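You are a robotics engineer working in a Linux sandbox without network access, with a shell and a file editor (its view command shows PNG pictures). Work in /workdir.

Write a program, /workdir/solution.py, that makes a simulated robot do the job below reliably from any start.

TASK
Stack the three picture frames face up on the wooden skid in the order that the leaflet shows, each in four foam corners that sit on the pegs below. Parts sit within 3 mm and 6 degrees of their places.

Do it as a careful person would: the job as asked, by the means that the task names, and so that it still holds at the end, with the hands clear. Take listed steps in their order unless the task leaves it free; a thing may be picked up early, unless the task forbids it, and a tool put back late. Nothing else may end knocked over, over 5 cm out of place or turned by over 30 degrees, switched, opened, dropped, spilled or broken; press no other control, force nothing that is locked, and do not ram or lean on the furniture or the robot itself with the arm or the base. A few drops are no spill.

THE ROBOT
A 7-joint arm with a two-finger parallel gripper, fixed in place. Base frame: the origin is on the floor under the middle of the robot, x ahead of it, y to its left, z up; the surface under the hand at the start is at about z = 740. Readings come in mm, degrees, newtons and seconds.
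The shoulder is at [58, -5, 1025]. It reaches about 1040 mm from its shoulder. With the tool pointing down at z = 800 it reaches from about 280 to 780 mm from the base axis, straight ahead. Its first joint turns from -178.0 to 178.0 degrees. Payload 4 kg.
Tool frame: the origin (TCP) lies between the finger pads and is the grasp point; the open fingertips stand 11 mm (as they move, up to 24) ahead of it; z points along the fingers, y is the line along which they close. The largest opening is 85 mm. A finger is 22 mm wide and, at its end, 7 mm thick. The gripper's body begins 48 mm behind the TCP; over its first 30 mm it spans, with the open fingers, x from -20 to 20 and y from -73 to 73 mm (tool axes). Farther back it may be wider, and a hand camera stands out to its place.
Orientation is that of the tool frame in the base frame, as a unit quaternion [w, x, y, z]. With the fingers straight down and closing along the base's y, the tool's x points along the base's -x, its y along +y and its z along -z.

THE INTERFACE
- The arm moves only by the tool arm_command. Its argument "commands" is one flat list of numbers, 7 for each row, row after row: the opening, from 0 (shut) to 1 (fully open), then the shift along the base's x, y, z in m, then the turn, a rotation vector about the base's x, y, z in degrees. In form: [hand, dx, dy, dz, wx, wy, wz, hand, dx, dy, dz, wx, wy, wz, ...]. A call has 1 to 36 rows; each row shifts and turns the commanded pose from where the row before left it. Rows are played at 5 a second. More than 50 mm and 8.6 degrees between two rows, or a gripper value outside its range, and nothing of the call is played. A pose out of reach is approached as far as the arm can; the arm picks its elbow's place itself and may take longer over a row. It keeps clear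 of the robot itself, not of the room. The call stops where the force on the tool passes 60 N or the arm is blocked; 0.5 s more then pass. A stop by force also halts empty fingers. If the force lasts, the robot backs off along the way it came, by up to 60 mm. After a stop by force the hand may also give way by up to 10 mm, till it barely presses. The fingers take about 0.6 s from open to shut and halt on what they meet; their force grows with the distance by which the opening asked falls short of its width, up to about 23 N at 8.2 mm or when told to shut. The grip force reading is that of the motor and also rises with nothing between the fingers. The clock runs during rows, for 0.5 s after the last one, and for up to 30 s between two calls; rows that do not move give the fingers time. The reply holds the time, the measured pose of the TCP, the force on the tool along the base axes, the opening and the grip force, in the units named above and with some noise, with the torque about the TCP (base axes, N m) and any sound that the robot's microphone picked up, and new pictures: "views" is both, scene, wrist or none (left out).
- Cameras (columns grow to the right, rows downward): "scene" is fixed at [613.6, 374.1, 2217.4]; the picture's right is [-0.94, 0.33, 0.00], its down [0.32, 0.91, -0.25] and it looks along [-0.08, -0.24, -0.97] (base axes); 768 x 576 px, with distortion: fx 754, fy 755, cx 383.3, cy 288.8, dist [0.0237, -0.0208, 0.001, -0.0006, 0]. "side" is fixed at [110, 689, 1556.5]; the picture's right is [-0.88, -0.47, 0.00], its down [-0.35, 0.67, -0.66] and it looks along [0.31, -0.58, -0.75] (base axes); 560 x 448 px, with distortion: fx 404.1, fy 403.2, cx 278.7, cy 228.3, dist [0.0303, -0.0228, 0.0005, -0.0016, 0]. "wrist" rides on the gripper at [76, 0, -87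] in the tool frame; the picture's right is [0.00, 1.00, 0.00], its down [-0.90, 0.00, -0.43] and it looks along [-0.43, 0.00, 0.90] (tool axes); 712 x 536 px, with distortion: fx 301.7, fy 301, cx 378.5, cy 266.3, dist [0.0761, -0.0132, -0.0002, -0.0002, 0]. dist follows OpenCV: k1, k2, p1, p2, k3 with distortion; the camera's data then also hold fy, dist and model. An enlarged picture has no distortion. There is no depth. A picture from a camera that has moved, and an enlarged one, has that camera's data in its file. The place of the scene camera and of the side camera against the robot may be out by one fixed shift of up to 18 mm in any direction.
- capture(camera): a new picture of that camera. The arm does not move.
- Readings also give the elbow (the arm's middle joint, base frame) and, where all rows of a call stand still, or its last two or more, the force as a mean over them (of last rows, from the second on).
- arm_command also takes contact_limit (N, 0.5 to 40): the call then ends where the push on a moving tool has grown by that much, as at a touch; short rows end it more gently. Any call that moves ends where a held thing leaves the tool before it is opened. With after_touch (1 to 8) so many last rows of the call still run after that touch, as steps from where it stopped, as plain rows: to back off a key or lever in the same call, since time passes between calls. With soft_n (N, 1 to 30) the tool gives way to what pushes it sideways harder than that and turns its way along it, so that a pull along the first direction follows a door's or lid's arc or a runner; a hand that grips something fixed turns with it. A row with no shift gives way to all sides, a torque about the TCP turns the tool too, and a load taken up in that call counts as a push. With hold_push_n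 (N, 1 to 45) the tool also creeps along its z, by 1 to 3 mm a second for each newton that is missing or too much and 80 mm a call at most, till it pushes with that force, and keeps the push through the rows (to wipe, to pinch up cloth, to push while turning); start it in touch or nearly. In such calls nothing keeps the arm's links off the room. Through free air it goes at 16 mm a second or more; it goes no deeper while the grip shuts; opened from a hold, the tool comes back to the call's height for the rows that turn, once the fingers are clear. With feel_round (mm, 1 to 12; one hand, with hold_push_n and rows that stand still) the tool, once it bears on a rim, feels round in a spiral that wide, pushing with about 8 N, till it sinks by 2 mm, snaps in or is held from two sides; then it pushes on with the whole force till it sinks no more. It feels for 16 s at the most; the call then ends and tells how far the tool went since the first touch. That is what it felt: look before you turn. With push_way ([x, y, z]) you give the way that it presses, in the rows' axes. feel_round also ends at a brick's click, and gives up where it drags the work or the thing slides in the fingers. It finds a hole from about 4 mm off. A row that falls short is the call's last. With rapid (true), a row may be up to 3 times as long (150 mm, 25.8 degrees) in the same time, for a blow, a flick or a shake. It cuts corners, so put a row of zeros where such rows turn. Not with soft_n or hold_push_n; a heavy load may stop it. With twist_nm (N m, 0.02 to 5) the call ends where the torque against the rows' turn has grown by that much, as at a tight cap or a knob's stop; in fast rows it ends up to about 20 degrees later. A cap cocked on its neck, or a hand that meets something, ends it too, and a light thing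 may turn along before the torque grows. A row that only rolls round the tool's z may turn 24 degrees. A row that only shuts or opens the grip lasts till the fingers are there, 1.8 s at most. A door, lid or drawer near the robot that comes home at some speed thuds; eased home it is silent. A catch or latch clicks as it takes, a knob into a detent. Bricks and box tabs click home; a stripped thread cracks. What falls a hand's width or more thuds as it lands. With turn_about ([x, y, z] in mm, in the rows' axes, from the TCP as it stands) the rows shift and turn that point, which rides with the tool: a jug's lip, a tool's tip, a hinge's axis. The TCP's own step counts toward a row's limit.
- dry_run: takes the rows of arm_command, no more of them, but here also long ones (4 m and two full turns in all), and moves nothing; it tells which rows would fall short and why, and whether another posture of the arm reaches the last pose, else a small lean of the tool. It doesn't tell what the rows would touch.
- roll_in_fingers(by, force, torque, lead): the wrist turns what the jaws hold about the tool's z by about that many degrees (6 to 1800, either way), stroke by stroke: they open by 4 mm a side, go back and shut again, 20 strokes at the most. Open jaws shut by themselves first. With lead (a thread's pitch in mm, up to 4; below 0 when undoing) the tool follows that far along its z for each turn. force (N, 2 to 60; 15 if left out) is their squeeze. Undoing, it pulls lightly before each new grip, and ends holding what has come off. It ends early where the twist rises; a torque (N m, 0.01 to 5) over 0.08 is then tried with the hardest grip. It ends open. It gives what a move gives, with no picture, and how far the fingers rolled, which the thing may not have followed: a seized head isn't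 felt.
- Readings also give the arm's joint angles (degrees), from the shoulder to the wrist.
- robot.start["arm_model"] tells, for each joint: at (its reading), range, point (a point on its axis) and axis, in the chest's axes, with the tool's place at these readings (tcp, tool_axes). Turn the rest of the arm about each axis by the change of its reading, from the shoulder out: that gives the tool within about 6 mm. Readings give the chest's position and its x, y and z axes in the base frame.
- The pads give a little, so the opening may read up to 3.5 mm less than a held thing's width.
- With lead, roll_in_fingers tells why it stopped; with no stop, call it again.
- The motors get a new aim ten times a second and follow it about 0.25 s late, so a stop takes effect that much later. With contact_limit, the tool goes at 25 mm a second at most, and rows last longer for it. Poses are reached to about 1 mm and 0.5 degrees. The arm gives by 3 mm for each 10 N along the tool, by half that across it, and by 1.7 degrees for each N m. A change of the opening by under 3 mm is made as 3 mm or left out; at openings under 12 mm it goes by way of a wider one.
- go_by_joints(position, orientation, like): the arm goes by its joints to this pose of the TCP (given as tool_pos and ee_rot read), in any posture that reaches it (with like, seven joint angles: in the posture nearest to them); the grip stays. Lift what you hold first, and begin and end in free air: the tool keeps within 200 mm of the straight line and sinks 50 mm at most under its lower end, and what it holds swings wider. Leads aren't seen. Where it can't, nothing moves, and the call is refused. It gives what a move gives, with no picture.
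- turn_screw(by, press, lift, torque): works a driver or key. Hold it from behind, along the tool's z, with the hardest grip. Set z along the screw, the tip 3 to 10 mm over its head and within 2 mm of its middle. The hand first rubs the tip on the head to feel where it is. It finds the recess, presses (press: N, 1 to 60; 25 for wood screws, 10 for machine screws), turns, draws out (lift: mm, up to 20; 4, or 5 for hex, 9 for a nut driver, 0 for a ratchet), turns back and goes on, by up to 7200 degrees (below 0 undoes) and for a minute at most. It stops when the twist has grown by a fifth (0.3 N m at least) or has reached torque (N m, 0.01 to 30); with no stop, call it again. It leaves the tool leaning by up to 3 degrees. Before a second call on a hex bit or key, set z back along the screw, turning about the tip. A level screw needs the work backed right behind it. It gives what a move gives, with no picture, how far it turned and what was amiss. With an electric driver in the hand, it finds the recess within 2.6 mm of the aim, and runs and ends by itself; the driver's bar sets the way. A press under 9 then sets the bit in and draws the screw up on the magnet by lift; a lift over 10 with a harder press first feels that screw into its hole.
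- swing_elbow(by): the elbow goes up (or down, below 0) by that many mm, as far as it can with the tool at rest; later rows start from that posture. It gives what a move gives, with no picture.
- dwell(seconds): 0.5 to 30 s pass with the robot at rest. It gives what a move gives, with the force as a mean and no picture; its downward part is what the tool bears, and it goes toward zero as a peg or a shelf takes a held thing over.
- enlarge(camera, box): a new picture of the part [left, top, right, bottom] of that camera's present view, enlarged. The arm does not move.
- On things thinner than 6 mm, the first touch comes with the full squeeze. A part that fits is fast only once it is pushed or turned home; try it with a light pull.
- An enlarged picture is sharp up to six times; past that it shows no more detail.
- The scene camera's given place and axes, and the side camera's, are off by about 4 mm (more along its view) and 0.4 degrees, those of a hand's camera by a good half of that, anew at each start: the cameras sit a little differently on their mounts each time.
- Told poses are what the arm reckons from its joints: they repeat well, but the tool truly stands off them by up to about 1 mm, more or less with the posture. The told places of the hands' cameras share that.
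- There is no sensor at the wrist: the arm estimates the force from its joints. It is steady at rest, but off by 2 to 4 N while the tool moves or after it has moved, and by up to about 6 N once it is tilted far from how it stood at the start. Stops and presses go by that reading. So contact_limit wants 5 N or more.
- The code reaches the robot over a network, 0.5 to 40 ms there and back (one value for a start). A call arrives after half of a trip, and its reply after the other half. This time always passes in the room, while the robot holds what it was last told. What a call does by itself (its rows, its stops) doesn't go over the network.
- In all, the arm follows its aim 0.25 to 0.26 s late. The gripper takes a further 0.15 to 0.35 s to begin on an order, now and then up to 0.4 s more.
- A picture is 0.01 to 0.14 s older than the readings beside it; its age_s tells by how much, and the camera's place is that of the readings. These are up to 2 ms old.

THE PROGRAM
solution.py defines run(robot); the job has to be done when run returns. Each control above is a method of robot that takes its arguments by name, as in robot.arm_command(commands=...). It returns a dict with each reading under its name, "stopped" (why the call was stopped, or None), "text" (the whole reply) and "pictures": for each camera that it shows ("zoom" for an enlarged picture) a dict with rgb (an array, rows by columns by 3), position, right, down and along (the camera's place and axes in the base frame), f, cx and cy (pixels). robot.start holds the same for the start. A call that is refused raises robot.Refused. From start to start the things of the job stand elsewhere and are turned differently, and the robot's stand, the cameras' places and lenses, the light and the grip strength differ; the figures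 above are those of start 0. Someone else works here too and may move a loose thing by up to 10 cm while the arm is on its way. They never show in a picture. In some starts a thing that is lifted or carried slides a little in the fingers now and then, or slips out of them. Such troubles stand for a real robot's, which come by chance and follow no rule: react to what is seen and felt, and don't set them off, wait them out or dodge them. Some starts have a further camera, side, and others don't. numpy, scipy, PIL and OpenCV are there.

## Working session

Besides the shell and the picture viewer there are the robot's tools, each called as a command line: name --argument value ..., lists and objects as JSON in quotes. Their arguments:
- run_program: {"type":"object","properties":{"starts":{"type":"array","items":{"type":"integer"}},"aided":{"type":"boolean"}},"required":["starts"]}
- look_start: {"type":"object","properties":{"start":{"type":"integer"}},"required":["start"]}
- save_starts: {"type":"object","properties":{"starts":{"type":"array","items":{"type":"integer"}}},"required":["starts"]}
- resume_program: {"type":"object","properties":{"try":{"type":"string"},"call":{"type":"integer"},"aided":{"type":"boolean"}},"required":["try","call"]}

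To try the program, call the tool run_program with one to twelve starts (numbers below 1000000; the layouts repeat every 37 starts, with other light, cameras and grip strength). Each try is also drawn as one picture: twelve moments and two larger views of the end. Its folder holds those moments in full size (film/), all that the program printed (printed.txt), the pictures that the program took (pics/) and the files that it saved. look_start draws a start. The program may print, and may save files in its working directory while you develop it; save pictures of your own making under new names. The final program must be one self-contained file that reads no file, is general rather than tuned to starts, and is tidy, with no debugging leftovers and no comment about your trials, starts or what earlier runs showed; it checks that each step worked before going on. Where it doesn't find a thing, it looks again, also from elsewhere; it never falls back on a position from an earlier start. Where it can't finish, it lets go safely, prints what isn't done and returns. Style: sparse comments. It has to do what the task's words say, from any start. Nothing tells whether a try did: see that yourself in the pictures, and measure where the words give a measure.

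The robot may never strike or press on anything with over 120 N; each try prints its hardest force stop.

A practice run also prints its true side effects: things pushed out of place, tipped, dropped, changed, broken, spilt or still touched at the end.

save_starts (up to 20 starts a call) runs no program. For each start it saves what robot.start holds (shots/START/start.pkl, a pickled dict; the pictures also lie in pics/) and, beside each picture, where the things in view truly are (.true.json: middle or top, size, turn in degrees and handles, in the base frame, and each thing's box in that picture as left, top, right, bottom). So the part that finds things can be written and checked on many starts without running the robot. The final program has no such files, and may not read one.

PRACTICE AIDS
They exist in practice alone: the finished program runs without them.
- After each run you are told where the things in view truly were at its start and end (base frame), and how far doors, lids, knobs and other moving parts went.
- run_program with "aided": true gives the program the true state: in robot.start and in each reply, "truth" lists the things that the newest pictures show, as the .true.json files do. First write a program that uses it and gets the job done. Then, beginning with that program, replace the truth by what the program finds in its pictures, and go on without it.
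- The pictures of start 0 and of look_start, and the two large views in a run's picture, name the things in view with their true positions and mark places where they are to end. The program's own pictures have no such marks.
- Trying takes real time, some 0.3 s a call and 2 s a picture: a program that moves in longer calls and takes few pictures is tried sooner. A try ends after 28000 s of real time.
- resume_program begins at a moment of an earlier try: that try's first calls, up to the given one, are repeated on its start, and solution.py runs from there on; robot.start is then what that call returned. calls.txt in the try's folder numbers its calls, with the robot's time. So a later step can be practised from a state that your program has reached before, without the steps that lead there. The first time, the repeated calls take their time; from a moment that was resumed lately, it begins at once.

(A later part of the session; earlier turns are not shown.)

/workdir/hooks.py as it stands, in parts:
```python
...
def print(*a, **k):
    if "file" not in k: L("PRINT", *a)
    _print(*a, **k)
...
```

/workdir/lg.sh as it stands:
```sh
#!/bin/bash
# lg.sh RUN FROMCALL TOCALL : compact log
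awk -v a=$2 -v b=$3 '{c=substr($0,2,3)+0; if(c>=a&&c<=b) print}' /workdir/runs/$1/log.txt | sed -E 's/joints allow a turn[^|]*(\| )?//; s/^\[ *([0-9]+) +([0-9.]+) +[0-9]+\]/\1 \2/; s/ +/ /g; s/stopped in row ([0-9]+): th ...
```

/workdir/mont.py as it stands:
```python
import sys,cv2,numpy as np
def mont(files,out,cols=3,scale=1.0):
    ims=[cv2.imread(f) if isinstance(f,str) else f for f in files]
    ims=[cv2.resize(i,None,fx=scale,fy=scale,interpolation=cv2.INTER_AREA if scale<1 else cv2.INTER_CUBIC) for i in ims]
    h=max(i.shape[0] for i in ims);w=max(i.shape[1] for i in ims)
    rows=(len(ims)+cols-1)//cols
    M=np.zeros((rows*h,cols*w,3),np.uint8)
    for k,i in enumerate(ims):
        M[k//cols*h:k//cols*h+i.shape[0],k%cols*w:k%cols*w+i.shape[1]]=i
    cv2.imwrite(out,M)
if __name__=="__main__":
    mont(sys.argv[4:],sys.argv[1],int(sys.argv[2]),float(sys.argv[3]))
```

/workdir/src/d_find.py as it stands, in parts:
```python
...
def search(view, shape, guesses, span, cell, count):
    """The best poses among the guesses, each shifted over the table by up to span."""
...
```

```bash
cd /workdir && ./lg.sh 008_start3 350 445 | grep -vE "best inspect|> inspect|< inspect" | head -170
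```

```text
350 522.2 > follow_stack v132
350 522.2 < follow_stack False
351 525.9 . a 6 [ 415. 261.5 1054.1] F [0.7, -1.4, 0.4] op 85.2 [ 29 16 -15 87 11 73 91] 
352 525.9 > follow_stack v133
352 525.9 < follow_stack True
353 525.9 fit check_stack v 134 sup 0.36 share 0.13 [400.1 179.9 768.1] yaw 33.0 tilt 1.1 d [ 0.9 -1.3 -0.2 0.2 0.6 -0.4]
353 525.9 fit check_stack v 134 sup 0.40 share 0.11 [520.6 260.4 766.9] yaw 122.1 tilt 0.4 d [ 1.5 0.1 0. -0. -0.4 -1.3]
353 525.9 fit check_stack v 134 sup 0.68 share 0.23 [463.2 347.5 767. ] yaw -147.7 tilt 1.5 d [ 1.1 0.8 0.1 -1.1 -0.9 -1.1]
353 525.9 fit check_stack v 134 sup 0.78 share 0.14 [341.6 267.3 768.3] yaw -56.5 tilt 1.8 d [-0.6 -0.4 0. 1.6 0.8 0.1]
353 525.9 fit check_stack v 134 sup 0.51 share 0.22 [430.7 264. 782. ] yaw 33.6 tilt 0.7 d [-0.1 -0. 0.4 1. -0.3 0.2]
353 525.9 fit check_stack v 134 sup 0.63 share 0.25 [399.6 181.4 799. ] yaw 33.1 tilt 1.0 d [ 0.2 0.1 -0.3 0.8 0.4 -0.3]
353 525.9 fit check_stack v 134 sup 0.59 share 0.19 [521. 260. 797.1] yaw 124.4 tilt 0.1 d [ 1.6 -0.3 -0.7 0.4 -0.4 1. ]
353 525.9 fit check_stack v 134 sup 0.60 share 0.31 [462.2 347.5 798. ] yaw -149.1 tilt 1.8 d [-0.1 0.6 0.1 -1.4 -0. -2.5]
353 525.9 fit check_stack v 134 sup 0.74 share 0.39 [342.2 267.3 797.6] yaw -56.4 tilt 1.6 d [-0.2 -0.6 -1.7 -1.2 0. 0.2]
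353 525.9 fit check_stack v 134 sup 0.68 share 0.66 [431.3 264.4 812.9] yaw 33.5 tilt 1.0 d [0.3 0.2 0.3 0.3 0.5 0.1]
353 525.9 fit check_stack v 134 sup 0.74 share 0.72 [400.3 181. 829.4] yaw 33.5 tilt 0.6 d [ 0.6 -0.5 -1. 0.6 -0. 0.1]
353 525.9 fit check_stack v 134 sup 0.66 share 0.73 [520.1 260.5 829.3] yaw 123.6 tilt 0.2 d [ 0.5 -0. 0.4 0.4 -0.7 0.2]
353 525.9 fit check_stack v 134 sup 0.39 share 0.72 [462.3 348.5 828.1] yaw -149.2 tilt 2.3 d [-0.3 1.4 -0.8 1.2 1.6 -2.6]
353 525.9 > loosen 13
353 525.9 < check_stack False
353 525.9 > look_around [430.9 264.2 804.1]
354 529.9 . a 6 [ 467.6 215. 1010.5] F [-0.7, -0.9, 0.8] op 85.2 [ 13 25 -13 83 -5 75 102] 
354 529.9 > scan
357 529.9 missing {} NEW <corner [752.9 282.5 764.2] yaw 13.6 tilt 100.9>
357 529.9 > survey
357 529.9 > choose corner [[71.8 51.8 62. ] yaw 180.0 tilt 0.0]
357 529.9 ! TROUBLE in choose no corner can be taken
357 529.9 PRINT Setback: no corner can be taken.
357 529.9 > take_stock
358 533.7 . a 3 [ 467.5 214.8 1069.9] F [-0.3, -0.4, -0.5] op 85.2 [ 13 23 -13 75 -5 85 101] 
358 533.7 > look_around [ 467.6 215. 1010.5]
359 535.1 . a 4 [ 497.5 162.1 1009.4] F [-0.1, 1.7, 0.0] op 85.2 [ 7 25 -10 82 -6 75 103] 
359 535.1 > scan
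368 535.1 missing {'corner': 1} NEW <corner [744.7 283.5 781.4] yaw 18.1 tilt 97.6>
369 561.0 . a 32 [ 367.5 231.5 1013.1] F [2.6, -2.6, 0.9] op 85.2 [ 58 4 10 113 19 52 -123] 
369 561.0 > scan
378 561.0 missing {} NEW <corner [649.2 369. 753.7] yaw -78.4 tilt 45.6>
378 561.0 > survey
378 561.0 > check_stack
378 561.0 > find_stack
379 584.2 . a 33 [ 468.6 215.1 1031.9] F [-0.9, 1.3, 0.8] op 85.2 [ 15 24 -9 80 -7 79 104] 
380 584.2 > follow_stack v156
380 584.2 < follow_stack False
381 587.3 . a 3 [ 427.6 187.3 1036.9] F [1.0, 0.0, 0.0] op 85.2 [ 9 10 -10 100 -13 63 113] 
382 587.3 > follow_stack v157
382 587.3 < follow_stack False
383 590.9 . a 6 [ 414.8 260.8 1054.4] F [0.3, -1.7, 0.4] op 85.2 [ 29 16 -15 88 10 73 91] 
384 590.9 > follow_stack v158
384 590.9 < follow_stack True
385 590.9 fit check_stack v 159 sup 0.32 share 0.13 [399.8 180.6 768.2] yaw 33.4 tilt 1.0 d [ 0.6 -0.7 -0.1 -0.3 0.3 0. ]
385 590.9 fit check_stack v 159 sup 0.41 share 0.11 [520.5 260.2 766.8] yaw 121.9 tilt 0.6 d [ 1.4 -0. 0. -0.2 -0.2 -1.5]
385 590.9 fit check_stack v 159 sup 0.68 share 0.23 [463.3 347.6 767. ] yaw -147.8 tilt 1.4 d [ 1.1 0.8 0.1 -1. -1. -1.2]
385 590.9 fit check_stack v 159 sup 0.77 share 0.15 [341.7 267.4 768.4] yaw -56.2 tilt 1.8 d [-0.6 -0.4 0. -1.4 -1.2 0.5]
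385 590.9 fit check_stack v 159 sup 0.49 share 0.22 [430.8 264.1 782.2] yaw 33.6 tilt 0.8 d [ 0. 0. 0.6 1.1 -0.6 0.3]
385 590.9 fit check_stack v 159 sup 0.59 share 0.25 [399.7 181.3 799. ] yaw 33.1 tilt 0.6 d [ 0.2 -0.1 -0.3 0.5 0.1 -0.2]
385 590.9 fit check_stack v 159 sup 0.56 share 0.20 [521.1 260.1 797.2] yaw 124.4 tilt 0.3 d [ 1.7 -0.4 -0.7 0.1 -0.7 1. ]
385 590.9 fit check_stack v 159 sup 0.39 share 0.56 [462.4 347.7 798.1] yaw -149.0 tilt 1.6 d [-0.1 0.7 0.2 -1.3 -0.1 -2.3]
385 590.9 > loosen 8
385 590.9 < check_stack False
385 590.9 > look_around [430.9 264.1 788.7]
386 594.6 . a 6 [ 467.8 215.1 1009.4] F [0.3, -0.7, 0.9] op 85.2 [ 13 25 -12 83 -5 75 103] 
386 594.6 > scan
388 594.6 best find_corner v 161 C sup 0.76 share 0.27 [922.6 259.8 731.3] yaw 88.1 tilt 3.1
390 594.6 missing {} NEW <corner [920.5 259.9 732.9] yaw 88.0 tilt 3.0>
390 594.6 > survey
390 594.6 > choose corner [[71.8 51.8 31. ] yaw 180.0 tilt 0.0]
390 594.6 < choose [<corner [399.8 181.6 830.3] yaw 33.4 tilt 0.6>, <plan w48.0 o64.0 c0.0 lean 1 roll 97 slot None>, []]
391 599.2 . a 4 [ 467.6 215.3 1009.7] F [0.3, -0.8, 0.8] op 64.3 [ 13 25 -12 83 -5 75 103] 
392 600.7 . a 5 [408.1 169.9 928.2] F [1.0, 0.4, 0.6] op 64.3 [ 18 19 -10 107 4 54 94] 
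392 600.7 > scan
394 600.7 best find_corner v 165 C sup 0.09 share 0.37 [452.7 -33.2 743.8] yaw -79.9 tilt 4.3
395 600.7 best locate v 166 C sup 0.75 share 0.51 [401.6 180.4 827.8] yaw 34.3 tilt 0.8
395 600.7 > take <corner [401.6 180.4 827.8] yaw 34.3 tilt 0.8> <plan w48.0 o64.0 c0.0 lean 1 roll 98 slot None>
396 603.0 . a 2 [408.9 168.8 926.4] F [0.0, -0.6, 0.6] op 64.3 [ 18 19 -10 108 4 53 94] 
397 606.8 . a 16 [409. 168.8 855.7] F [-0.2, -1.3, 0.7] op 64.3 [ 19 26 -9 114 5 40 94] 
398 608.5 . a 4 [409.2 168.8 856. ] F [0.2, -1.2, 1.0] op 46.0 [ 19 26 -9 114 5 40 94] 
399 610.0 . a 5 [408.8 168.5 916. ] F [-0.7, -0.2, -1.6] op 46.0 [ 17 20 -10 109 4 51 95] 
399 610.0 > set_down
400 612.5 . a 9 [588.1 127.2 830.7] F [-0.7, 0.5, -0.6] op 46.0 [ 10 44 -5 83 5 54 103] 
400 612.5 > scan
402 612.5 fit measure_held v 168 sup 0.63 share 0.57 [580.6 137.1 802.5] yaw 30.1 tilt 0.8 d [-0.6 -2.2 0.2 -0.6 0.2 0.1]
403 616.2 . a 15 [588.7 127.4 773.8] F [1.0, -1.4, 1.6] op 46.0 [ 10 49 -5 85 6 46 102] TOUCH r14
403 616.2 > let_go
404 618.0 . a 4 [588.2 127.4 773.6] F [1.4, -0.5, 0.4] op 64.0 [ 10 49 -5 85 6 46 102] 
405 619.5 . a 5 [587.9 127.4 827.6] F [0.5, -0.8, -0.4] op 64.0 [ 10 44 -6 83 6 53 102] 
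405 619.5 < let_go <corner [581.2 137.3 745.6] yaw 30.1 tilt 0.8>
405 619.5 > choose corner [[71.8 51.8 31. ] yaw 180.0 tilt 0.0]
405 619.5 < choose [<corner [519.7 260.6 828.8] yaw 123.4 tilt 0.6>, <plan w48.0 o64.0 c0.0 lean 1 roll 95 slot None>, []]
406 621.5 . a 7 [528.1 249.6 927.6] F [-0.2, -1.0, -0.4] op 64.0 [23 36 -9 78 6 67 91] 
406 621.5 > scan
408 621.5 best locate v 170 C sup 0.74 share 0.53 [521.1 260.4 828.8] yaw 123.6 tilt 0.2
408 621.5 > take <corner [521.1 260.4 828.8] yaw 123.6 tilt 0.2> <plan w48.0 o64.0 c0.0 lean 0 roll 96 slot None>
409 623.5 . a 2 [529.6 248.7 926.7] F [-0.1, -1.8, -1.0] op 64.0 [23 36 -9 78 6 66 91] 
410 627.0 . a 15 [528.1 248.2 856.1] F [0.3, -1.3, 1.1] op 64.0 [23 41 -8 84 6 56 92] 
411 628.9 . a 4 [528.5 248.4 856.7] F [0.2, -1.4, 1.9] op 46.8 [23 41 -8 84 6 55 91] 
412 630.4 . a 5 [527.5 248.4 916.4] F [-0.3, -0.4, -1.4] op 46.8 [23 36 -8 80 6 64 92] 
412 630.4 > set_down
413 633.4 . a 11 [363.4 427. 832.2] F [0.6, -1.1, 0.3] op 46.4 [50 42 -7 87 6 51 61] 
413 633.4 > scan
415 633.4 fit measure_held v 172 sup 0.65 share 0.56 [355.5 438.2 804.4] yaw 119.5 tilt 0.6 d [-0.8 -1. 0.4 0.5 -0.2 -0.6]
416 637.2 . a 15 [363. 427.1 774.1] F [-1.1, -0.7, 1.4] op 46.4 [50 47 -7 89 7 44 60] TOUCH r14
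416 637.2 > let_go
417 638.9 . a 4 [363. 427.2 774.1] F [-0.9, -0.8, 1.0] op 64.0 [50 47 -7 89 7 44 60] 
418 640.4 . a 5 [363.3 426.9 828.7] F [0.0, -0.7, -1.2] op 64.0 [50 42 -8 87 6 51 60] 
418 640.4 < let_go <corner [355.1 438.3 746.3] yaw 119.5 tilt 0.6>
418 640.4 > choose corner [[71.8 51.8 31. ] yaw 180.0 tilt 0.0]
418 640.4 < choose [<red [431.1 264.3 812.6] yaw 33.4 tilt 0.6>, <plan w22.0 o42.0 c0.0 lean 1 roll -8 slot None>, []]
419 642.6 . a 4 [363.3 426.9 828.4] F [-0.1, -0.7, -1.3] op 42.0 [50 42 -8 87 6 51 60] 
420 645.9 . a 14 [404.5 305.5 910.2] F [0.1, 0.4, 0.3] op 42.0 [52 29 16 95 -9 58 0] 
420 645.9 > scan
422 645.9 best locate v 174 F sup 0.26 share 0.75 [445.2 276.2 809.1] yaw 31.6 tilt 9.4
422 645.9 PRINT Setback: the red frame is not where it was.
422 645.9 > take_stock
423 648.9 . a 4 [405.2 305.5 909.9] F [0.4, -0.3, -0.3] op 85.2 [52 29 16 95 -9 58 0] 
424 650.0 . a 3 [405. 305.2 969.7] F [1.3, -0.2, 0.2] op 85.2 [52 25 16 89 -7 67 -2] 
424 650.0 > look_around [404.5 305.5 910.2]
425 653.9 . a 17 [ 445.9 261.3 1009.5] F [-1.4, 0.7, -0.4] op 85.2 [ 23 25 -7 82 -7 75 104] 
425 653.9 > scan
427 653.9 best find_corner v 176 C sup 0.65 share 0.62 [571.7 363.3 739.2] yaw -157.3 tilt 0.5
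428 653.9 best find_corner v 177 C sup 0.33 share 0.58 [332.4 345.4 764.1] yaw -62.0 tilt 6.4
429 653.9 best find_corner v 178 C sup 0.69 share 0.51 [454.2 135. 734.9] yaw 50.7 tilt 0.4
433 653.9 missing {'red': 1} NEW <corner [571.7 363.3 739.2] yaw -157.3 tilt 0.5> <corner [454.2 135. 734.9] yaw 50.7 tilt 0.4>
434 704.4 . a 32 [ 304.4 298.2 1013. ] F [1.9, -2.6, 0.9] op 85.2 [ 75 4 12 114 20 51 -124] 
434 704.4 > scan
436 704.4 best find_corner v 184 C sup 0.45 share 0.58 [323.6 341.5 762.1] yaw -151.2 tilt 12.0
440 704.4 missing {'red': 1} 
441 755.1 . a 33 [ 392.6 347.8 1034.9] F [0.5, -1.0, 0.9] op 85.2 [ 46 29 -13 72 16 86 89] 
441 755.1 > scan
442 755.1 > follow_stack v189
442 755.1 < follow_stack False
443 755.1 best find_corner v 190 C sup 0.37 share 0.51 [325.2 349.3 760.6] yaw 21.5 tilt 5.7
```

```bash
cd /workdir && grep -nE "NEW|best find_corner" runs/008_start3/log.txt | head -30 | cut -c1-330; python3 dev.py 008_start3 111 112 117 118 113 134
```

```text
8:[  5   16.3     2]    best find_corner v 2 C sup 0.75 share 0.72 [ 647.5 -124.1  741.6] yaw 93.9 tilt 5.1
9:[  5   16.3     3]   missing {'skid': 1, 'black': 1, 'red': 1, 'gold': 1, 'corner': 11}  NEW <corner [ 647.5 -124.1  741.6] yaw 93.9 tilt 5.1>
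12:[  8   21.2     5]    best find_corner v 4 C sup 0.73 share 0.68 [850.4   3.  736.1] yaw -67.6 tilt 0.6
13:[  9   21.2     6]    best find_corner v 5 C sup 0.73 share 0.60 [672.  111.3 743.4] yaw -46.4 tilt 0.5
14:[ 10   21.2     6]    best find_corner v 6 C sup 0.71 share 0.71 [737.6   5.1 742.5] yaw -135.3 tilt 0.6
15:[ 11   21.2     6]    best find_corner v 7 C sup 0.76 share 0.48 [615.3  54.7 743.4] yaw -43.3 tilt 0.4
16:[ 12   21.2     6]    best find_corner v 8 C sup 0.75 share 0.60 [558.7 111.6 743.1] yaw 136.6 tilt 0.4
17:[ 13   21.2     7]    best find_corner v 9 C sup 0.74 share 0.72 [788.8 -68.5 735.9] yaw 31.9 tilt 0.7
18:[ 14   21.2     7]    best find_corner v 10 C sup 0.77 share 0.56 [587.4 -10.9 743.8] yaw -138.5 tilt 0.4
19:[ 15   21.2     7]    best find_corner v 11 C sup 0.76 share 0.52 [501.9  54.8 742.9] yaw -132.6 tilt 0.1
20:[ 16   21.2     8]    best find_corner v 12 C sup 0.67 share 0.55 [743.6 158.7 742.7] yaw 81.4 tilt 0.9
21:[ 16   21.2     8]   missing {'skid': 1, 'black': 1, 'red': 1, 'gold': 1, 'corner': 2}  NEW <corner [850.4   3.  736.1] yaw -67.6 tilt 0.6> <corner [672.  111.3 743.4] yaw -46.4 tilt 0.5> <corner [737.6   5.1 742.5] yaw -135.3 tilt 0.6> <corner [615.3  54.7 743.4] yaw -43.3 tilt 0.4> <corner [558.7 111.6 743.1] yaw 136.6 tilt
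26:[ 20   28.4    11]    best find_corner v 15 C sup 0.70 share 0.57 [914.3 260.9 737.3] yaw 88.4 tilt 1.2
27:[ 21   28.4    11]    best find_corner v 16 C sup 0.71 share 0.66 [645.6 207.1 742.1] yaw -129.6 tilt 0.4
28:[ 22   28.4    11]    best find_corner v 17 C sup 0.44 share 0.50 [ 211.7 -278.4  746.2] yaw 146.2 tilt 6.1
29:[ 22   28.4    12]   missing {'black': 1, 'red': 1, 'gold': 1}  NEW <corner [914.3 260.9 737.3] yaw 88.4 tilt 1.2> <corner [645.6 207.1 742.1] yaw -129.6 tilt 0.4>
34:[ 26   35.6    13]    best find_corner v 19 C sup 0.37 share 0.69 [244.6 141.1 734.6] yaw -127.7 tilt 8.7
35:[ 26   35.6    14]   missing {'red': 1, 'gold': 1}  NEW <black [257.7 377.6 745. ] yaw 44.2 tilt 0.4>
40:[ 29   40.0    15]    best find_corner v 21 C sup 0.44 share 0.46 [484.8 192.8 748.4] yaw 47.4 tilt 4.8
41:[ 30   40.0    16]    best find_corner v 22 C sup 0.36 share 0.73 [145.4 206.5 748.9] yaw -0.1 tilt 7.0
42:[ 30   40.0    16]   missing {'gold': 1}  NEW <red [298.9 583.6 743.4] yaw 138.4 tilt 0.2>
47:[ 33   44.4    18]    best find_corner v 24 C sup 0.36 share 0.68 [-31.9 693.3 745.7] yaw 43.8 tilt 4.6
48:[ 34   44.4    19]    best find_corner v 25 C sup 0.37 share 0.50 [ 19.7 509.5 752.5] yaw -26.1 tilt 5.6
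49:[ 34   44.4    19]   missing {}  NEW <gold [ 57.6 509.6 741.8] yaw 154.0 tilt 1.8>
362:[249  363.9    37]    best find_corner v 93 C sup 0.67 share 0.35 [ 455.1 -281.6  741.8] yaw 134.2 tilt 6.0
363:[249  363.9    37]   missing {}  NEW <corner [ 455.1 -281.6  741.8] yaw 134.2 tilt 6.0>
495:[324  487.1    50]   missing {}  NEW <corner [895.4 259.  767.6] yaw 90.5 tilt 89.3>
530:[335  501.6    57]    best find_corner v 124 C sup 0.70 share 0.33 [896.7 260.7 742.5] yaw 0.9 tilt 17.5
531:[335  501.6    58]   missing {}  NEW <corner [896.7 260.7 742.5] yaw 0.9 tilt 17.5>
569:[346  516.0    66]   missing {}  NEW <corner [900.6 260.8 739.5] yaw -89.8 tilt 18.0>
```

View /workdir/v/a.png

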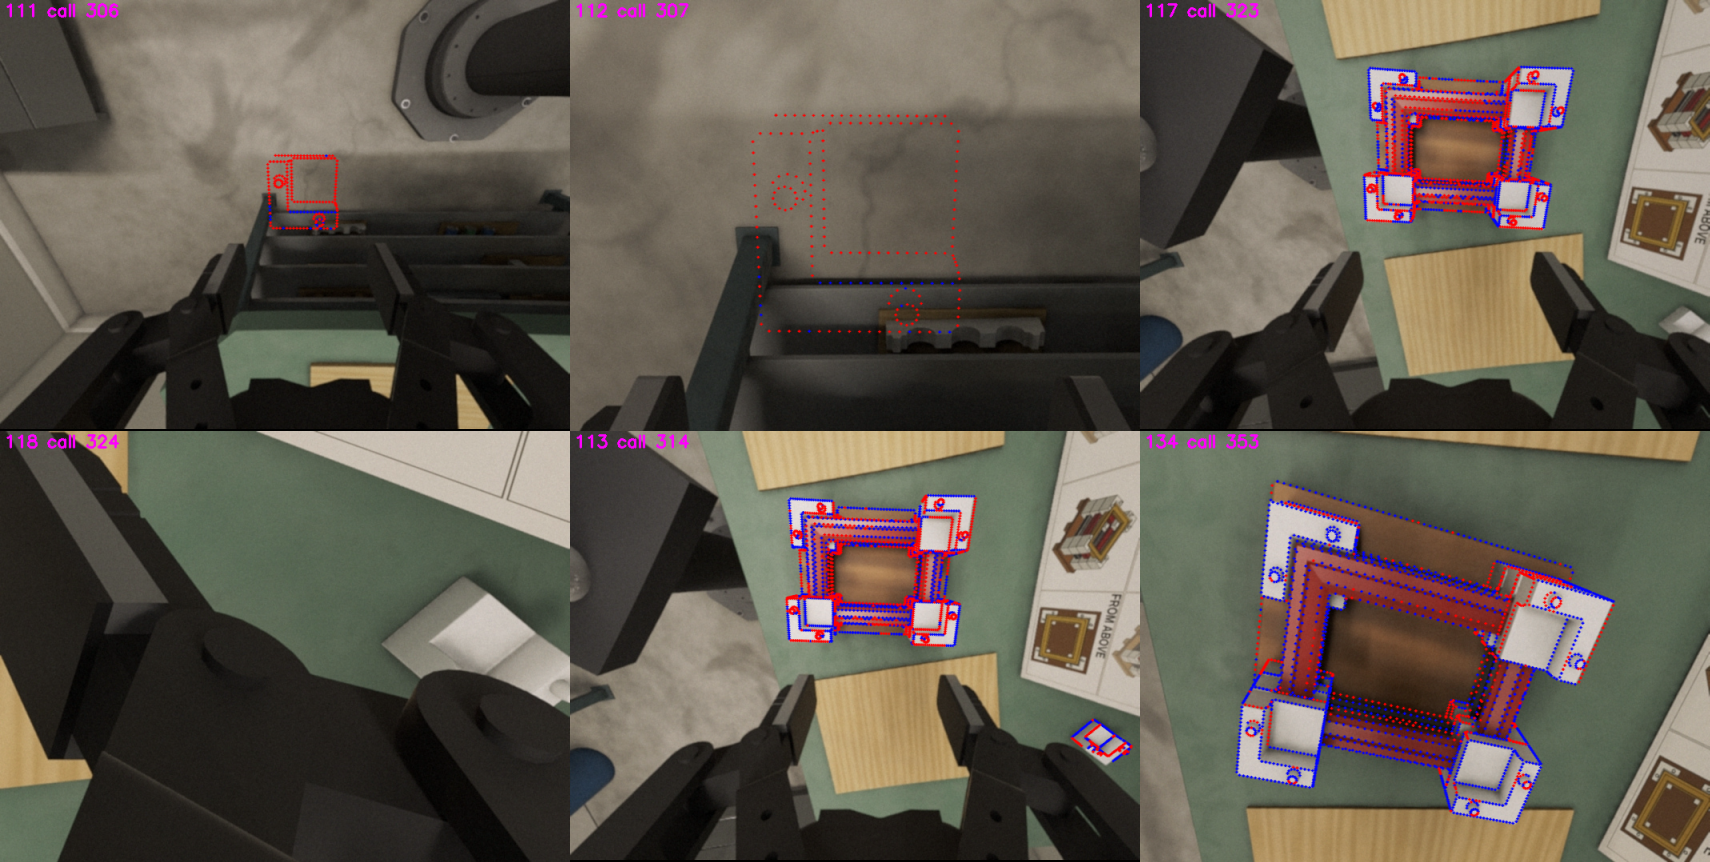

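```bash
cd /workdir && grep -nE "TROUBLE|PRINT|> put|> take |> press|< press|set_down|loosen|GONE|mount" runs/008_start5/log.txt | cut -c1-170 | head -50; ./lg.sh 008_start5 44 90 | head -80
```

```text
53:[ 40   48.8    16]    mount [0.02, 0.97, 0.69, -0.04, -0.08, -0.01] [338.7 358.3 767. ] yaw 132.3 tilt 0.0 0.79
61:[ 44   53.3    17] > take <corner [443.5 461.1 739.8] yaw -34.6 tilt 0.2> <plan w48.0 o64.0 c0.0 lean 0 roll -86 slot [-71.8 -51.8   0. ]>
66:[ 48   62.3    17] > put [-71.8 -51.8   0. ] yaw 0.0 tilt 0.0
71:[ 51   67.9    17] > press_home [425.  340.3 767.1] yaw 132.3 tilt 0.1
76:[ 55   73.8    17] < press_home True
89:[ 63   81.2    18] > take <corner [195.2 274.1 739.8] yaw 55.9 tilt 0.5> <plan w48.0 o64.0 c0.0 lean 0 roll 85 slot [ 71.8 -51.8   0. ]>
94:[ 67   90.2    18] > put [ 71.8 -51.8   0. ] yaw 90.0 tilt 0.0
99:[ 70   96.7    19] > press_home [329.  446.  767.3] yaw -137.6 tilt 0.0
105:[ 75  103.3    19] < press_home False
111:[ 79  105.8    19] > press_home [328.9 446.  767.4] yaw -137.6 tilt 0.0
118:[ 85  113.7    19] < press_home False
124:[ 89  116.1    19] > press_home [328.9 445.8 767.2] yaw -137.6 tilt 0.0
130:[ 94  123.0    19] < press_home False
136:[ 98  125.5    19] > press_home [328.2 446.8 767.3] yaw -137.7 tilt 0.0
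141:[102  131.3    19] < press_home False
147:[106  133.8    19] > press_home [329.3 445.2 767.4] yaw -137.6 tilt 0.0
154:[112  141.7    19] < press_home False
160:[116  144.2    19] > press_home [329.2 446.4 767.3] yaw -137.6 tilt 0.1
165:[120  150.0    19] < press_home True
177:[127  157.7    20] > take <corner [494.  256.5 745.7] yaw -61.1 tilt 0.1> <plan w48.0 o64.0 c0.0 lean 0 roll -93 slot [71.8 51.8  0. ]>
182:[131  166.4    20] > put [71.8 51.8  0. ] yaw 180.0 tilt 0.0
187:[134  170.6    21] > press_home [252.2 376.6 767.1] yaw -47.8 tilt 0.0
192:[138  176.5    21] < press_home True
204:[145  184.8    22] > take <corner [538.1 343.8 745.2] yaw 36.7 tilt 0.3> <plan w48.0 o64.0 c0.0 lean 0 roll -88 slot [-71.8  51.8   0. ]>
209:[149  193.8    22] > put [-71.8  51.8   0. ] yaw -90.0 tilt 0.0
214:[152  196.5    22] > press_home [348.5 270.3 766.8] yaw 42.2 tilt 0.1
220:[157  203.4    22] < press_home False
226:[161  205.9    22] > press_home [348.5 270.2 766.7] yaw 42.2 tilt 0.1
231:[165  211.5    23] < press_home False
237:[169  214.0    23] > press_home [348.6 270.6 766.6] yaw 42.2 tilt 0.1
244:[175  222.1    23] < press_home False
250:[179  224.6    23] > press_home [347.8 271.2 766.5] yaw 42.2 tilt 0.1
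256:[184  231.2    23] < press_home False
262:[188  233.7    23] > press_home [349.1 269.6 766.7] yaw 42.3 tilt 0.1
268:[193  240.4    23] < press_home False
274:[197  242.9    24] > press_home [349.7 270.7 767. ] yaw 42.4 tilt 0.1
280:[202  249.4    24] < press_home False
286:[206  251.9    24] > press_home [347.6 269.9 766.6] yaw 42.2 tilt 0.2
291:[210  257.7    24] < press_home False
297:[214  260.2    24] > press_home [348.4 270.4 766.8] yaw 42.2 tilt 0.1
303:[219  266.8    24] < press_home False
305:[220  268.2    24] ! TROUBLE in put the corner does not go into its place
306:[220  268.2    24] PRINT Setback: the corner does not go into its place.
307:[220  268.2    24] > set_down
336:[235  291.5    26] > take <corner [517.4 279.2 738.2] yaw 44.6 tilt 3.3> <plan w48.0 o64.0 c0.0 lean 2 roll 105 slot [-71.8  51.8   0. ]>
341:[239  300.1    26] > put [-71.8  51.8   0. ] yaw -90.0 tilt 0.0
346:[242  301.8    26] > press_home [348.5 270.4 766.9] yaw 42.2 tilt 0.3
351:[246  307.4    26] < press_home False
357:[250  309.9    27] > press_home [348.2 270.5 766.7] yaw 42.2 tilt 0.4
363:[255  316.6    27] < press_home False
44 53.3 best locate v 30 C sup 0.79 share 0.53 [443.5 461.1 739.8] yaw -34.6 tilt 0.2
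44 53.3 > take <corner [443.5 461.1 739.8] yaw -34.6 tilt 0.2> <plan w48.0 o64.0 c0.0 lean 0 roll -86 slot [-71.8 -51.8 0. ]>
45 55.3 . a 2 [431.4 468.1 838.5] F [1.1, -1.6, -1.3] op 63.9 [ 53 50 4 69 -4 62 -83] 
46 59.0 . a 16 [431.8 469.7 767.9] F [1.9, 0.5, -0.4] op 63.9 [ 53 55 4 71 -4 54 -83] 
47 60.8 . a 4 [432. 469.8 768.4] F [2.7, -0.3, 1.1] op 46.5 [ 53 55 4 71 -4 54 -83] 
48 62.3 . a 5 [431.7 469.9 828.1] F [0.7, -0.5, -3.1] op 46.5 [ 54 50 4 69 -4 61 -84] 
48 62.3 > put [-71.8 -51.8 0. ] yaw 0.0 tilt 0.0
49 67.9 . a 25 [464.9 296.7 849.4] F [0.7, -0.5, -0.4] op 46.5 [ 13 45 -39 90 31 57 71] 
51 67.9 fit measure_held v 32 sup 0.71 share 0.56 [453. 309.1 820.9] yaw 131.8 tilt 1.2 d [-2.3 1.9 -0.3 0.6 0.7 -0.4]
51 67.9 fit measure_stack v 31 sup 0.79 share 0.45 [338.2 358.6 767. ] yaw 132.3 tilt 0.0 d [-0.5 0.3 -0. 0. 0. 0. ]
51 67.9 fit find_seat v 32 sup 0.80 share 0.31 [338.4 358.6 767.2] yaw 132.3 tilt 0.1 d [ 0.1 -0. 0.2 0. 0. -0. ]
51 67.9 > press_home [425. 340.3 767.1] yaw 132.3 tilt 0.1
52 69.4 . a 4 [436.6 328.2 849.8] F [0.9, 0.0, -0.5] op 46.5 [ 19 44 -38 91 32 56 65] 
53 72.0 . a 10 [436.2 328.5 808. ] F [0.2, -0.9, -0.1] op 46.5 [ 20 47 -36 93 34 52 63] 
54 72.0 fit measure_held v 33 sup 0.71 share 0.56 [424.7 340.3 779.4] yaw 132.1 tilt 0.2 d [ 0.1 -0.2 0.2 -0.1 -0.1 0. ]
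55 73.8 . a 6 [436.6 328.7 795.3] F [-0.7, 0.0, 4.2] op 48.0 [ 20 49 -35 93 35 50 63] 
55 73.8 < press_home True
55 73.8 > let_go
56 75.5 . a 4 [436.6 328.2 793.3] F [0.3, 0.7, 0.4] op 63.9 [ 20 49 -35 94 36 49 62] 
57 77.1 . a 5 [436.2 328.5 847.7] F [-0.3, 0.8, -0.5] op 63.9 [ 19 44 -38 91 32 56 65] 
57 77.1 < let_go <corner [425.1 340.6 766.8] yaw 132.1 tilt 0.3>
58 78.2 . a 3 [464.5 296.4 848.9] F [0.7, 0.9, -1.1] op 63.9 [ 13 44 -39 90 31 56 71] 
59 78.2 fit put v 34 sup 0.79 share 0.45 [424.4 340.3 767.1] yaw 132.5 tilt 0.1 d [-0.6 -0.1 0. 0. 0. 0.2]
59 78.2 > choose corner [[ 71.8 -51.8 0. ] yaw 90.0 tilt 0.0]
59 78.2 < choose [<corner [194.5 272.8 740.2] yaw 55.9 tilt 0.3>, <plan w48.0 o64.0 c0.0 lean 0 roll 85 slot [ 71.8 -51.8 0. ]>, [[ 71.8 -51.8 0. ] yaw 90.0 tilt 0.0]]
60 81.2 . a 11 [206.2 265.9 839.2] F [1.5, -0.9, -1.4] op 63.9 [ 28 27 -44 128 34 36 49] 
60 81.2 > scan
62 81.2 best find_corner v 36 C sup 0.47 share 0.47 [186. 143.2 745.4] yaw -89.0 tilt 10.9
63 81.2 best locate v 37 C sup 0.79 share 0.53 [195.2 274.1 739.8] yaw 55.9 tilt 0.5
63 81.2 > take <corner [195.2 274.1 739.8] yaw 55.9 tilt 0.5> <plan w48.0 o64.0 c0.0 lean 0 roll 85 slot [ 71.8 -51.8 0. ]>
64 83.4 . a 2 [206.6 265.7 838. ] F [1.3, -1.3, -1.5] op 63.9 [ 28 28 -44 128 34 36 49] 
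65 87.0 . a 15 [206.1 266.1 767.8] F [1.1, -1.0, -0.3] op 63.9 [ 40 36 -28 133 49 22 35] 
66 88.7 . a 4 [206.1 266.1 768.4] F [1.1, -0.6, -0.6] op 45.0 [ 40 36 -28 133 49 22 35] 
67 90.2 . a 5 [205.5 266.1 828. ] F [1.5, 0.5, -0.8] op 45.0 [ 29 29 -42 129 36 34 47] 
67 90.2 > put [ 71.8 -51.8 0. ] yaw 90.0 tilt 0.0
68 96.7 . a 29 [288.9 490.5 849.9] F [1.1, -0.2, -1.0] op 45.0 [ 71 42 12 83 -9 56 -105] 
70 96.7 fit measure_held v 39 sup 0.70 share 0.55 [296.3 481.8 821.2] yaw -137.4 tilt 0.3 d [-2. 1.6 -0.4 0.1 0.2 0.2]
70 96.7 fit measure_stack v 38 sup 0.77 share 0.24 [339.2 358. 767.2] yaw 132.3 tilt 0.0 d [ 0.9 -0.6 0.2 0. -0. -0. ]
70 96.7 fit find_seat v 39 sup 0.78 share 0.30 [339.1 358.1 767.3] yaw 132.4 tilt 0.0 d [-0. 0.1 0.1 -0. 0. 0.1]
70 96.7 > press_home [329. 446. 767.3] yaw -137.6 tilt 0.0
71 98.2 . a 4 [322.2 454.3 850.6] F [1.4, 0.3, -2.6] op 45.0 [ 67 40 12 87 -9 54 -101] 
72 100.7 . a 10 [321.1 455.8 808. ] F [1.6, -0.4, -1.4] op 45.0 [ 66 44 11 88 -10 49 -100] 
73 100.7 fit measure_held v 40 sup 0.71 share 0.55 [328.1 447.3 779. ] yaw -137.8 tilt 0.3 d [-0.3 0.3 -0.3 0.2 -0.1 0.1]
74 101.7 . a 2 [321.9 454.7 808.3] F [1.8, -0.5, -1.1] op 45.0 [ 67 44 11 89 -10 48 -100] 
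75 103.3 . a 6 [321.5 454.4 799.5] F [2.1, 0.6, -0.5] op 45.9 [ 67 45 11 89 -10 47 -100] TOUCH r5
75 103.3 < press_home False
76 104.7 . a 4 [321.8 454.6 850.2] F [1.3, 0.3, -0.4] op 45.9 [ 67 40 12 87 -9 54 -101] 
77 105.8 . a 3 [291.7 487.5 849.7] F [1.1, 0.0, -0.8] op 45.9 [ 71 42 12 83 -10 56 -105] 
79 105.8 fit measure_held v 42 sup 0.71 share 0.55 [299. 478.6 821.4] yaw -137.5 tilt 0.5 d [ 0.2 -0.3 0.7 -0.1 0.2 -0.1]
79 105.8 fit measure_stack v 41 sup 0.78 share 0.24 [339.1 358.1 767.4] yaw 132.3 tilt 0.0 d [-0.1 0.1 0.2 0. -0. 0. ]
79 105.8 fit find_seat v 42 sup 0.78 share 0.31 [339. 358.1 767.4] yaw 132.4 tilt 0.0 d [-0.1 -0. 0.1 -0. 0. 0. ]
79 105.8 > press_home [328.9 446. 767.4] yaw -137.6 tilt 0.0
80 107.3 . a 4 [322.3 455. 849.7] F [0.7, 1.0, -1.2] op 45.9 [ 67 40 12 86 -9 54 -101] 
81 109.9 . a 10 [321. 455.2 807.6] F [0.2, 0.3, -0.2] op 45.9 [ 67 44 11 88 -10 48 -100] 
82 109.9 fit measure_held v 43 sup 0.72 share 0.55 [328.3 446.6 779. ] yaw -137.6 tilt 0.2 d [-0.2 0.2 -0.4 -0. -0.1 0.1]
83 110.9 . a 2 [321.1 455.2 807.9] F [0.1, 0.3, -0.3] op 45.9 [ 67 44 11 88 -10 48 -100] 
84 111.8 . a 2 [322.1 453.9 807.7] F [0.0, 0.4, -0.4] op 45.9 [ 66 44 11 88 -10 49 -100] 
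85 113.7 . a 6 [321.6 454.6 798.8] F [0.3, 0.5, 0.1] op 45.9 [ 66 45 11 89 -10 48 -99] TOUCH r6
85 113.7 < press_home False
86 115.0 . a 4 [321.7 454.6 850.3] F [0.1, 0.7, -1.0] op 45.9 [ 67 40 12 86 -10 54 -100] 
87 116.1 . a 3 [292.2 488.2 849.8] F [1.0, -0.1, -1.3] op 45.9 [ 72 42 12 83 -10 56 -105] 
89 116.1 fit measure_held v 45 sup 0.71 share 0.55 [299.5 479.4 820.9] yaw -137.8 tilt 0.1 d [ 0.1 -0.3 -0.3 0.1 0. -0.1]
89 116.1 fit measure_stack v 44 sup 0.78 share 0.24 [339.1 357.9 767.1] yaw 132.3 tilt 0.0 d [ 0.1 -0.2 -0.3 -0. -0. -0. ]
89 116.1 fit find_seat v 45 sup 0.78 share 0.30 [339. 357.8 767.2] yaw 132.4 tilt 0.0 d [-0.1 -0.1 0.1 -0. 0. 0. ]
89 116.1 > press_home [328.9 445.8 767.2] yaw -137.6 tilt 0.0
90 117.6 . a 4 [321.3 454.3 850.7] F [-0.3, -0.5, -0.4] op 45.9 [ 67 40 12 87 -9 54 -101] 
```

View /workdir/runs/008_start5/film.png

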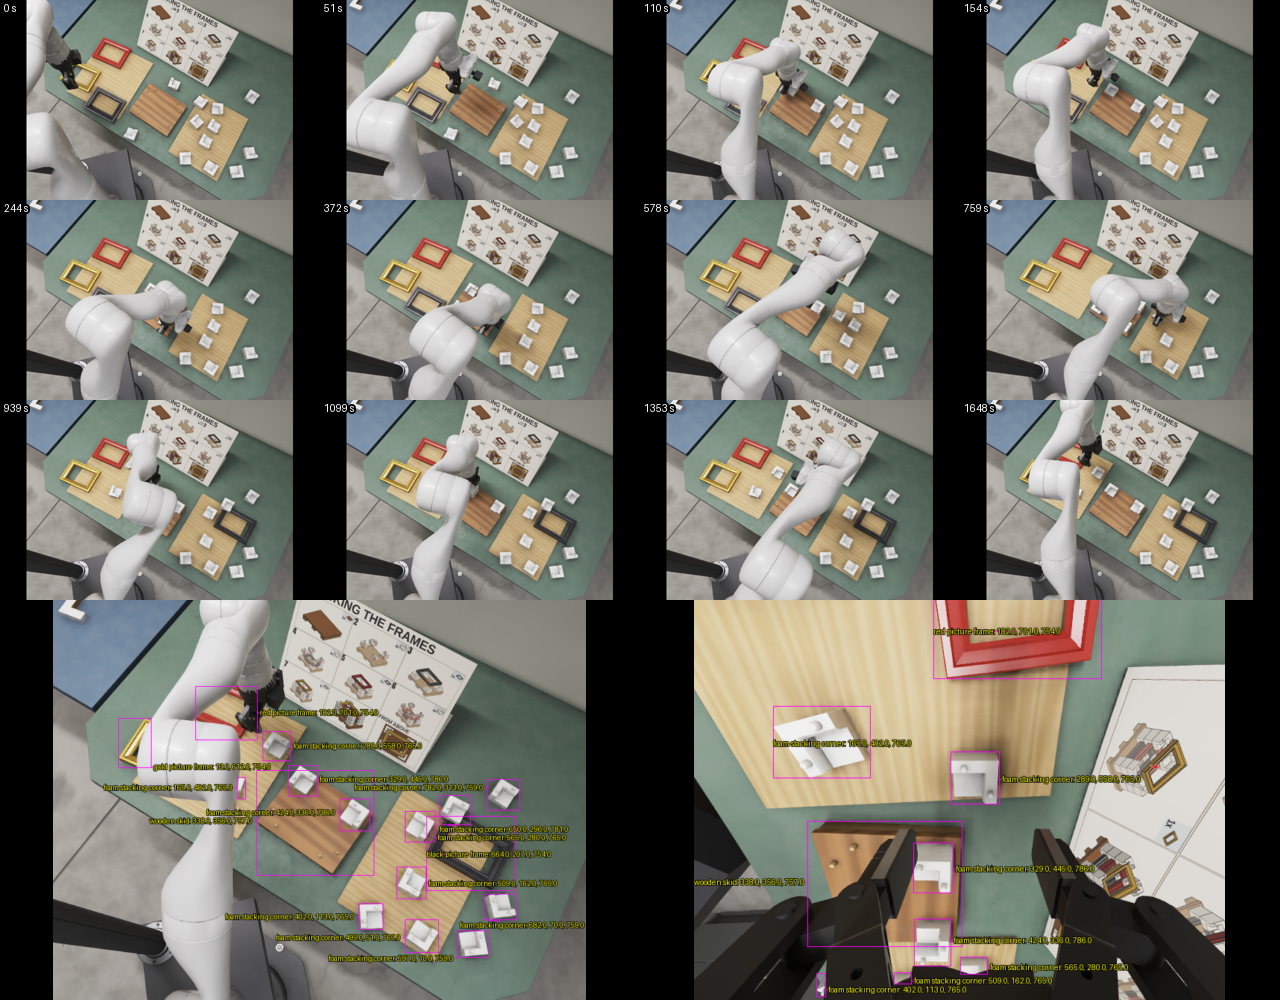

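```bash
cd /workdir && cat > tab.py <<'EOF'
import re,sys,numpy as np
for run in sys.argv[1:]:
    L=open(f'runs/{run}/log.txt').read().split('\n'); i=0; out=[]
    for i,l in enumerate(L):
        if '> press_home' in l:
            seat=np.array(re.search(r'\[([^\[\]]*)\] yaw',l).group(1).split(),float)
            j=i+1
            while j<len(L) and '< press_home' not in L[j] and 'TROUBLE' not in L[j]: j+=1
            moves=[x for x in L[i:j] if '. arm_c' in x]; fit=[x for x in L[i:j] if 'fit measure_held' in x]
            P=[np.array(re.search(r'arm_c \d+ \[([^\]]*)\]',m).group(1).split(),float) for m in moves]
            if not fit or len(P)<3: print(l[:20],'early',L[j][20:50]); continue
            h=np.array(re.search(r'share \S+ \[([^\]]*)\]',fit[-1]).group(1).split(),float)
            end=h+P[-1]-P[1]; m=moves[-1]
            print(l[:5],seat,'end-seat',np.round(end-seat,1),re.search(r'F (\[[^\]]*\]) op (\S+)',m).groups(),re.search(r'op (\S+)',moves[1]).group(1),'TOUCH' if 'stopped in' in m else '',L[j].split()[-1], len(moves))
EOF
python3 tab.py 008_start5 | head -48
```

```text
[ 51  [425.  340.3 767.1] end-seat [ 0.1  0.2 -0.4] ('[-0.7, 0.0, 4.2]', '48.0') 46.5  True 3
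[ 70  [329.  446.  767.3] end-seat [-0.5 -0.1  3.2] ('[2.1, 0.6, -0.5]', '45.9') 45.0 TOUCH False 4
[ 79  [328.9 446.  767.4] end-seat [0.  0.  2.8] ('[0.3, 0.5, 0.1]', '45.9') 45.9 TOUCH False 5
[ 89  [328.9 445.8 767.2] end-seat [-0.2  0.5  2.6] ('[1.3, 0.0, 0.0]', '45.9') 45.9 TOUCH False 4
[ 98  [328.2 446.8 767.3] end-seat [ 0.1 -0.6  3. ] ('[3.4, 0.9, 0.5]', '45.9') 45.9 TOUCH False 3
[106  [329.3 445.2 767.4] end-seat [-0.7  0.4  3. ] ('[2.5, 1.3, -0.5]', '45.9') 45.9 TOUCH False 5
[116  [329.2 446.4 767.3] end-seat [-0.8 -0.1  2.5] ('[1.8, 0.5, -1.9]', '45.9') 45.9 TOUCH True 3
[134  [252.2 376.6 767.1] end-seat [ 0.   0.4 -0.1] ('[1.3, -0.6, 2.7]', '48.0') 46.8  True 3
[152  [348.5 270.3 766.8] end-seat [-0.6  0.   6.7] ('[1.4, -1.3, -0.5]', '44.0') 44.0 TOUCH False 4
[161  [348.5 270.2 766.7] end-seat [0.8 0.2 6.8] ('[1.0, 0.0, -1.3]', '44.0') 44.0 TOUCH False 3
[169  [348.6 270.6 766.6] end-seat [ 0.2 -0.3  4.7] ('[1.9, -0.6, -0.1]', '45.3') 44.0 TOUCH False 5
[179  [347.8 271.2 766.5] end-seat [ 0.  -0.2  4.3] ('[1.9, 0.1, 0.3]', '45.3') 45.3 TOUCH False 4
[188  [349.1 269.6 766.7] end-seat [-0.1  0.7  4.2] ('[0.3, -0.7, 0.4]', '45.3') 45.3 TOUCH False 4
[197  [349.7 270.7 767. ] end-seat [0.3 0.9 6.3] ('[0.8, 0.1, 0.1]', '45.3') 45.3 TOUCH False 4
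[206  [347.6 269.9 766.6] end-seat [0.8 0.2 4.6] ('[0.3, 0.1, -0.5]', '45.3') 45.3 TOUCH False 3
[214  [348.4 270.4 766.8] end-seat [1.  0.5 6.7] ('[0.5, -0.9, -0.3]', '45.3') 45.3 TOUCH False 4
[242  [348.5 270.4 766.9] end-seat [ 0.1 -0.3  4.8] ('[1.4, 0.3, 0.7]', '45.0') 43.7 TOUCH False 3
[250  [348.2 270.5 766.7] end-seat [ 0.2 -0.2  4.9] ('[0.9, 0.0, 0.1]', '45.3') 45.3 TOUCH False 4
[259  [348.2 270.5 766.6] end-seat [0.1 0.1 4.9] ('[0.8, -0.4, -0.2]', '45.3') 45.3 TOUCH False 5
[269  [348.9 269.6 766.6] end-seat [ 0.1 -0.1  4.8] ('[1.1, -0.4, 0.1]', '45.3') 45.3 TOUCH False 3
[277  [347.4 271.  766.6] end-seat [ 0.2 -0.1  4.9] ('[0.2, -0.7, 0.1]', '45.3') 45.3 TOUCH False 3
[285  [347.1 269.6 766.5] end-seat [ 0.  -0.5  7.3] ('[0.8, 0.4, -0.5]', '45.3') 45.3 TOUCH False 5
[295  [348.5 271.  766.4] end-seat [0.  0.4 7.7] ('[0.4, 0.6, -0.2]', '45.0') 45.0 TOUCH False 4
[304  [347.9 270.4 766.5] end-seat [-0.7  0.   4.8] ('[0.4, 0.5, 0.7]', '45.0') 45.0 TOUCH False 3
[357  [347.9 270.4 766.6] end-seat [-0.2 -0.5  6.3] ('[0.9, 0.3, -1.9]', '45.0') 43.7 TOUCH False 5
[367  [347.6 270.2 766.5] end-seat [ 0.2 -0.3  4.9] ('[-0.7, -0.9, 1.1]', '45.0') 45.0 TOUCH False 3
[375  [347.8 270.3 766.6] end-seat [1.  0.3 6.8] ('[0.5, -0.1, -1.5]', '45.0') 45.0 TOUCH False 3
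[383  [348.6 269.5 766.6] end-seat [ 0.2 -0.1  6.9] ('[0.2, 0.1, -1.1]', '45.0') 45.0 TOUCH False 4
[392  [347.2 271.2 766.6] end-seat [ 0.1 -0.1  4.8] ('[0.5, -0.8, 0.0]', '45.0') 45.0 TOUCH False 4
[401  [346.7 269.5 766.5] end-seat [ 0.4 -0.2  7.2] ('[-1.1, -2.0, -0.9]', '45.0') 45.0 TOUCH False 3
[409  [348.3 270.9 766.5] end-seat [-0.7 -0.5  5. ] ('[1.2, -0.5, 0.5]', '45.0') 45.0 TOUCH False 5
[419  [347.7 270.2 766.5] end-seat [0.4 0.  4.6] ('[1.5, 0.1, 0.4]', '45.0') 45.0 TOUCH False 4
[484  [347.4 270.2 766.5] end-seat [0.1 0.3 0.3] ('[1.0, 0.6, 0.1]', '47.1') 45.9 TOUCH True 5
[505  [338.  358.2 780.6] end-seat [ 0.  -0.5  0.7] ('[1.8, 0.5, 0.4]', '22.0') 22.0 TOUCH True 5
[559  [424.9 338.4 798.4] end-seat [0.5 0.  2.9] ('[0.9, -0.9, -1.0]', '46.5') 45.3 TOUCH False 5
[569  [425.3 338.3 798.3] end-seat [ 0.8  1.  -0.6] ('[0.8, 0.2, 4.0]', '46.5') 46.5  True 3
[590  [328.9 445.8 799. ] end-seat [-0.1  0.9 -0.9] ('[1.9, 0.1, 1.9]', '45.0') 43.7  True 4
[674  923.2   156] > early  press_home False
[680  929.0   156] > early  press_home False
[686  934.8   156] > early  press_home False
[692  940.6   157] > early  press_home False
[698  946.4   157] > early  press_home False
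[704  952.3   157] > early  press_home False
[711  960.2   157] > early  press_home False
[717  966.0   157] > early  press_home False
[740  998.8   160] > early  press_home False
[746 1004.5   160] > early  press_home False
[752 1010.4   160] > early  press_home False
```

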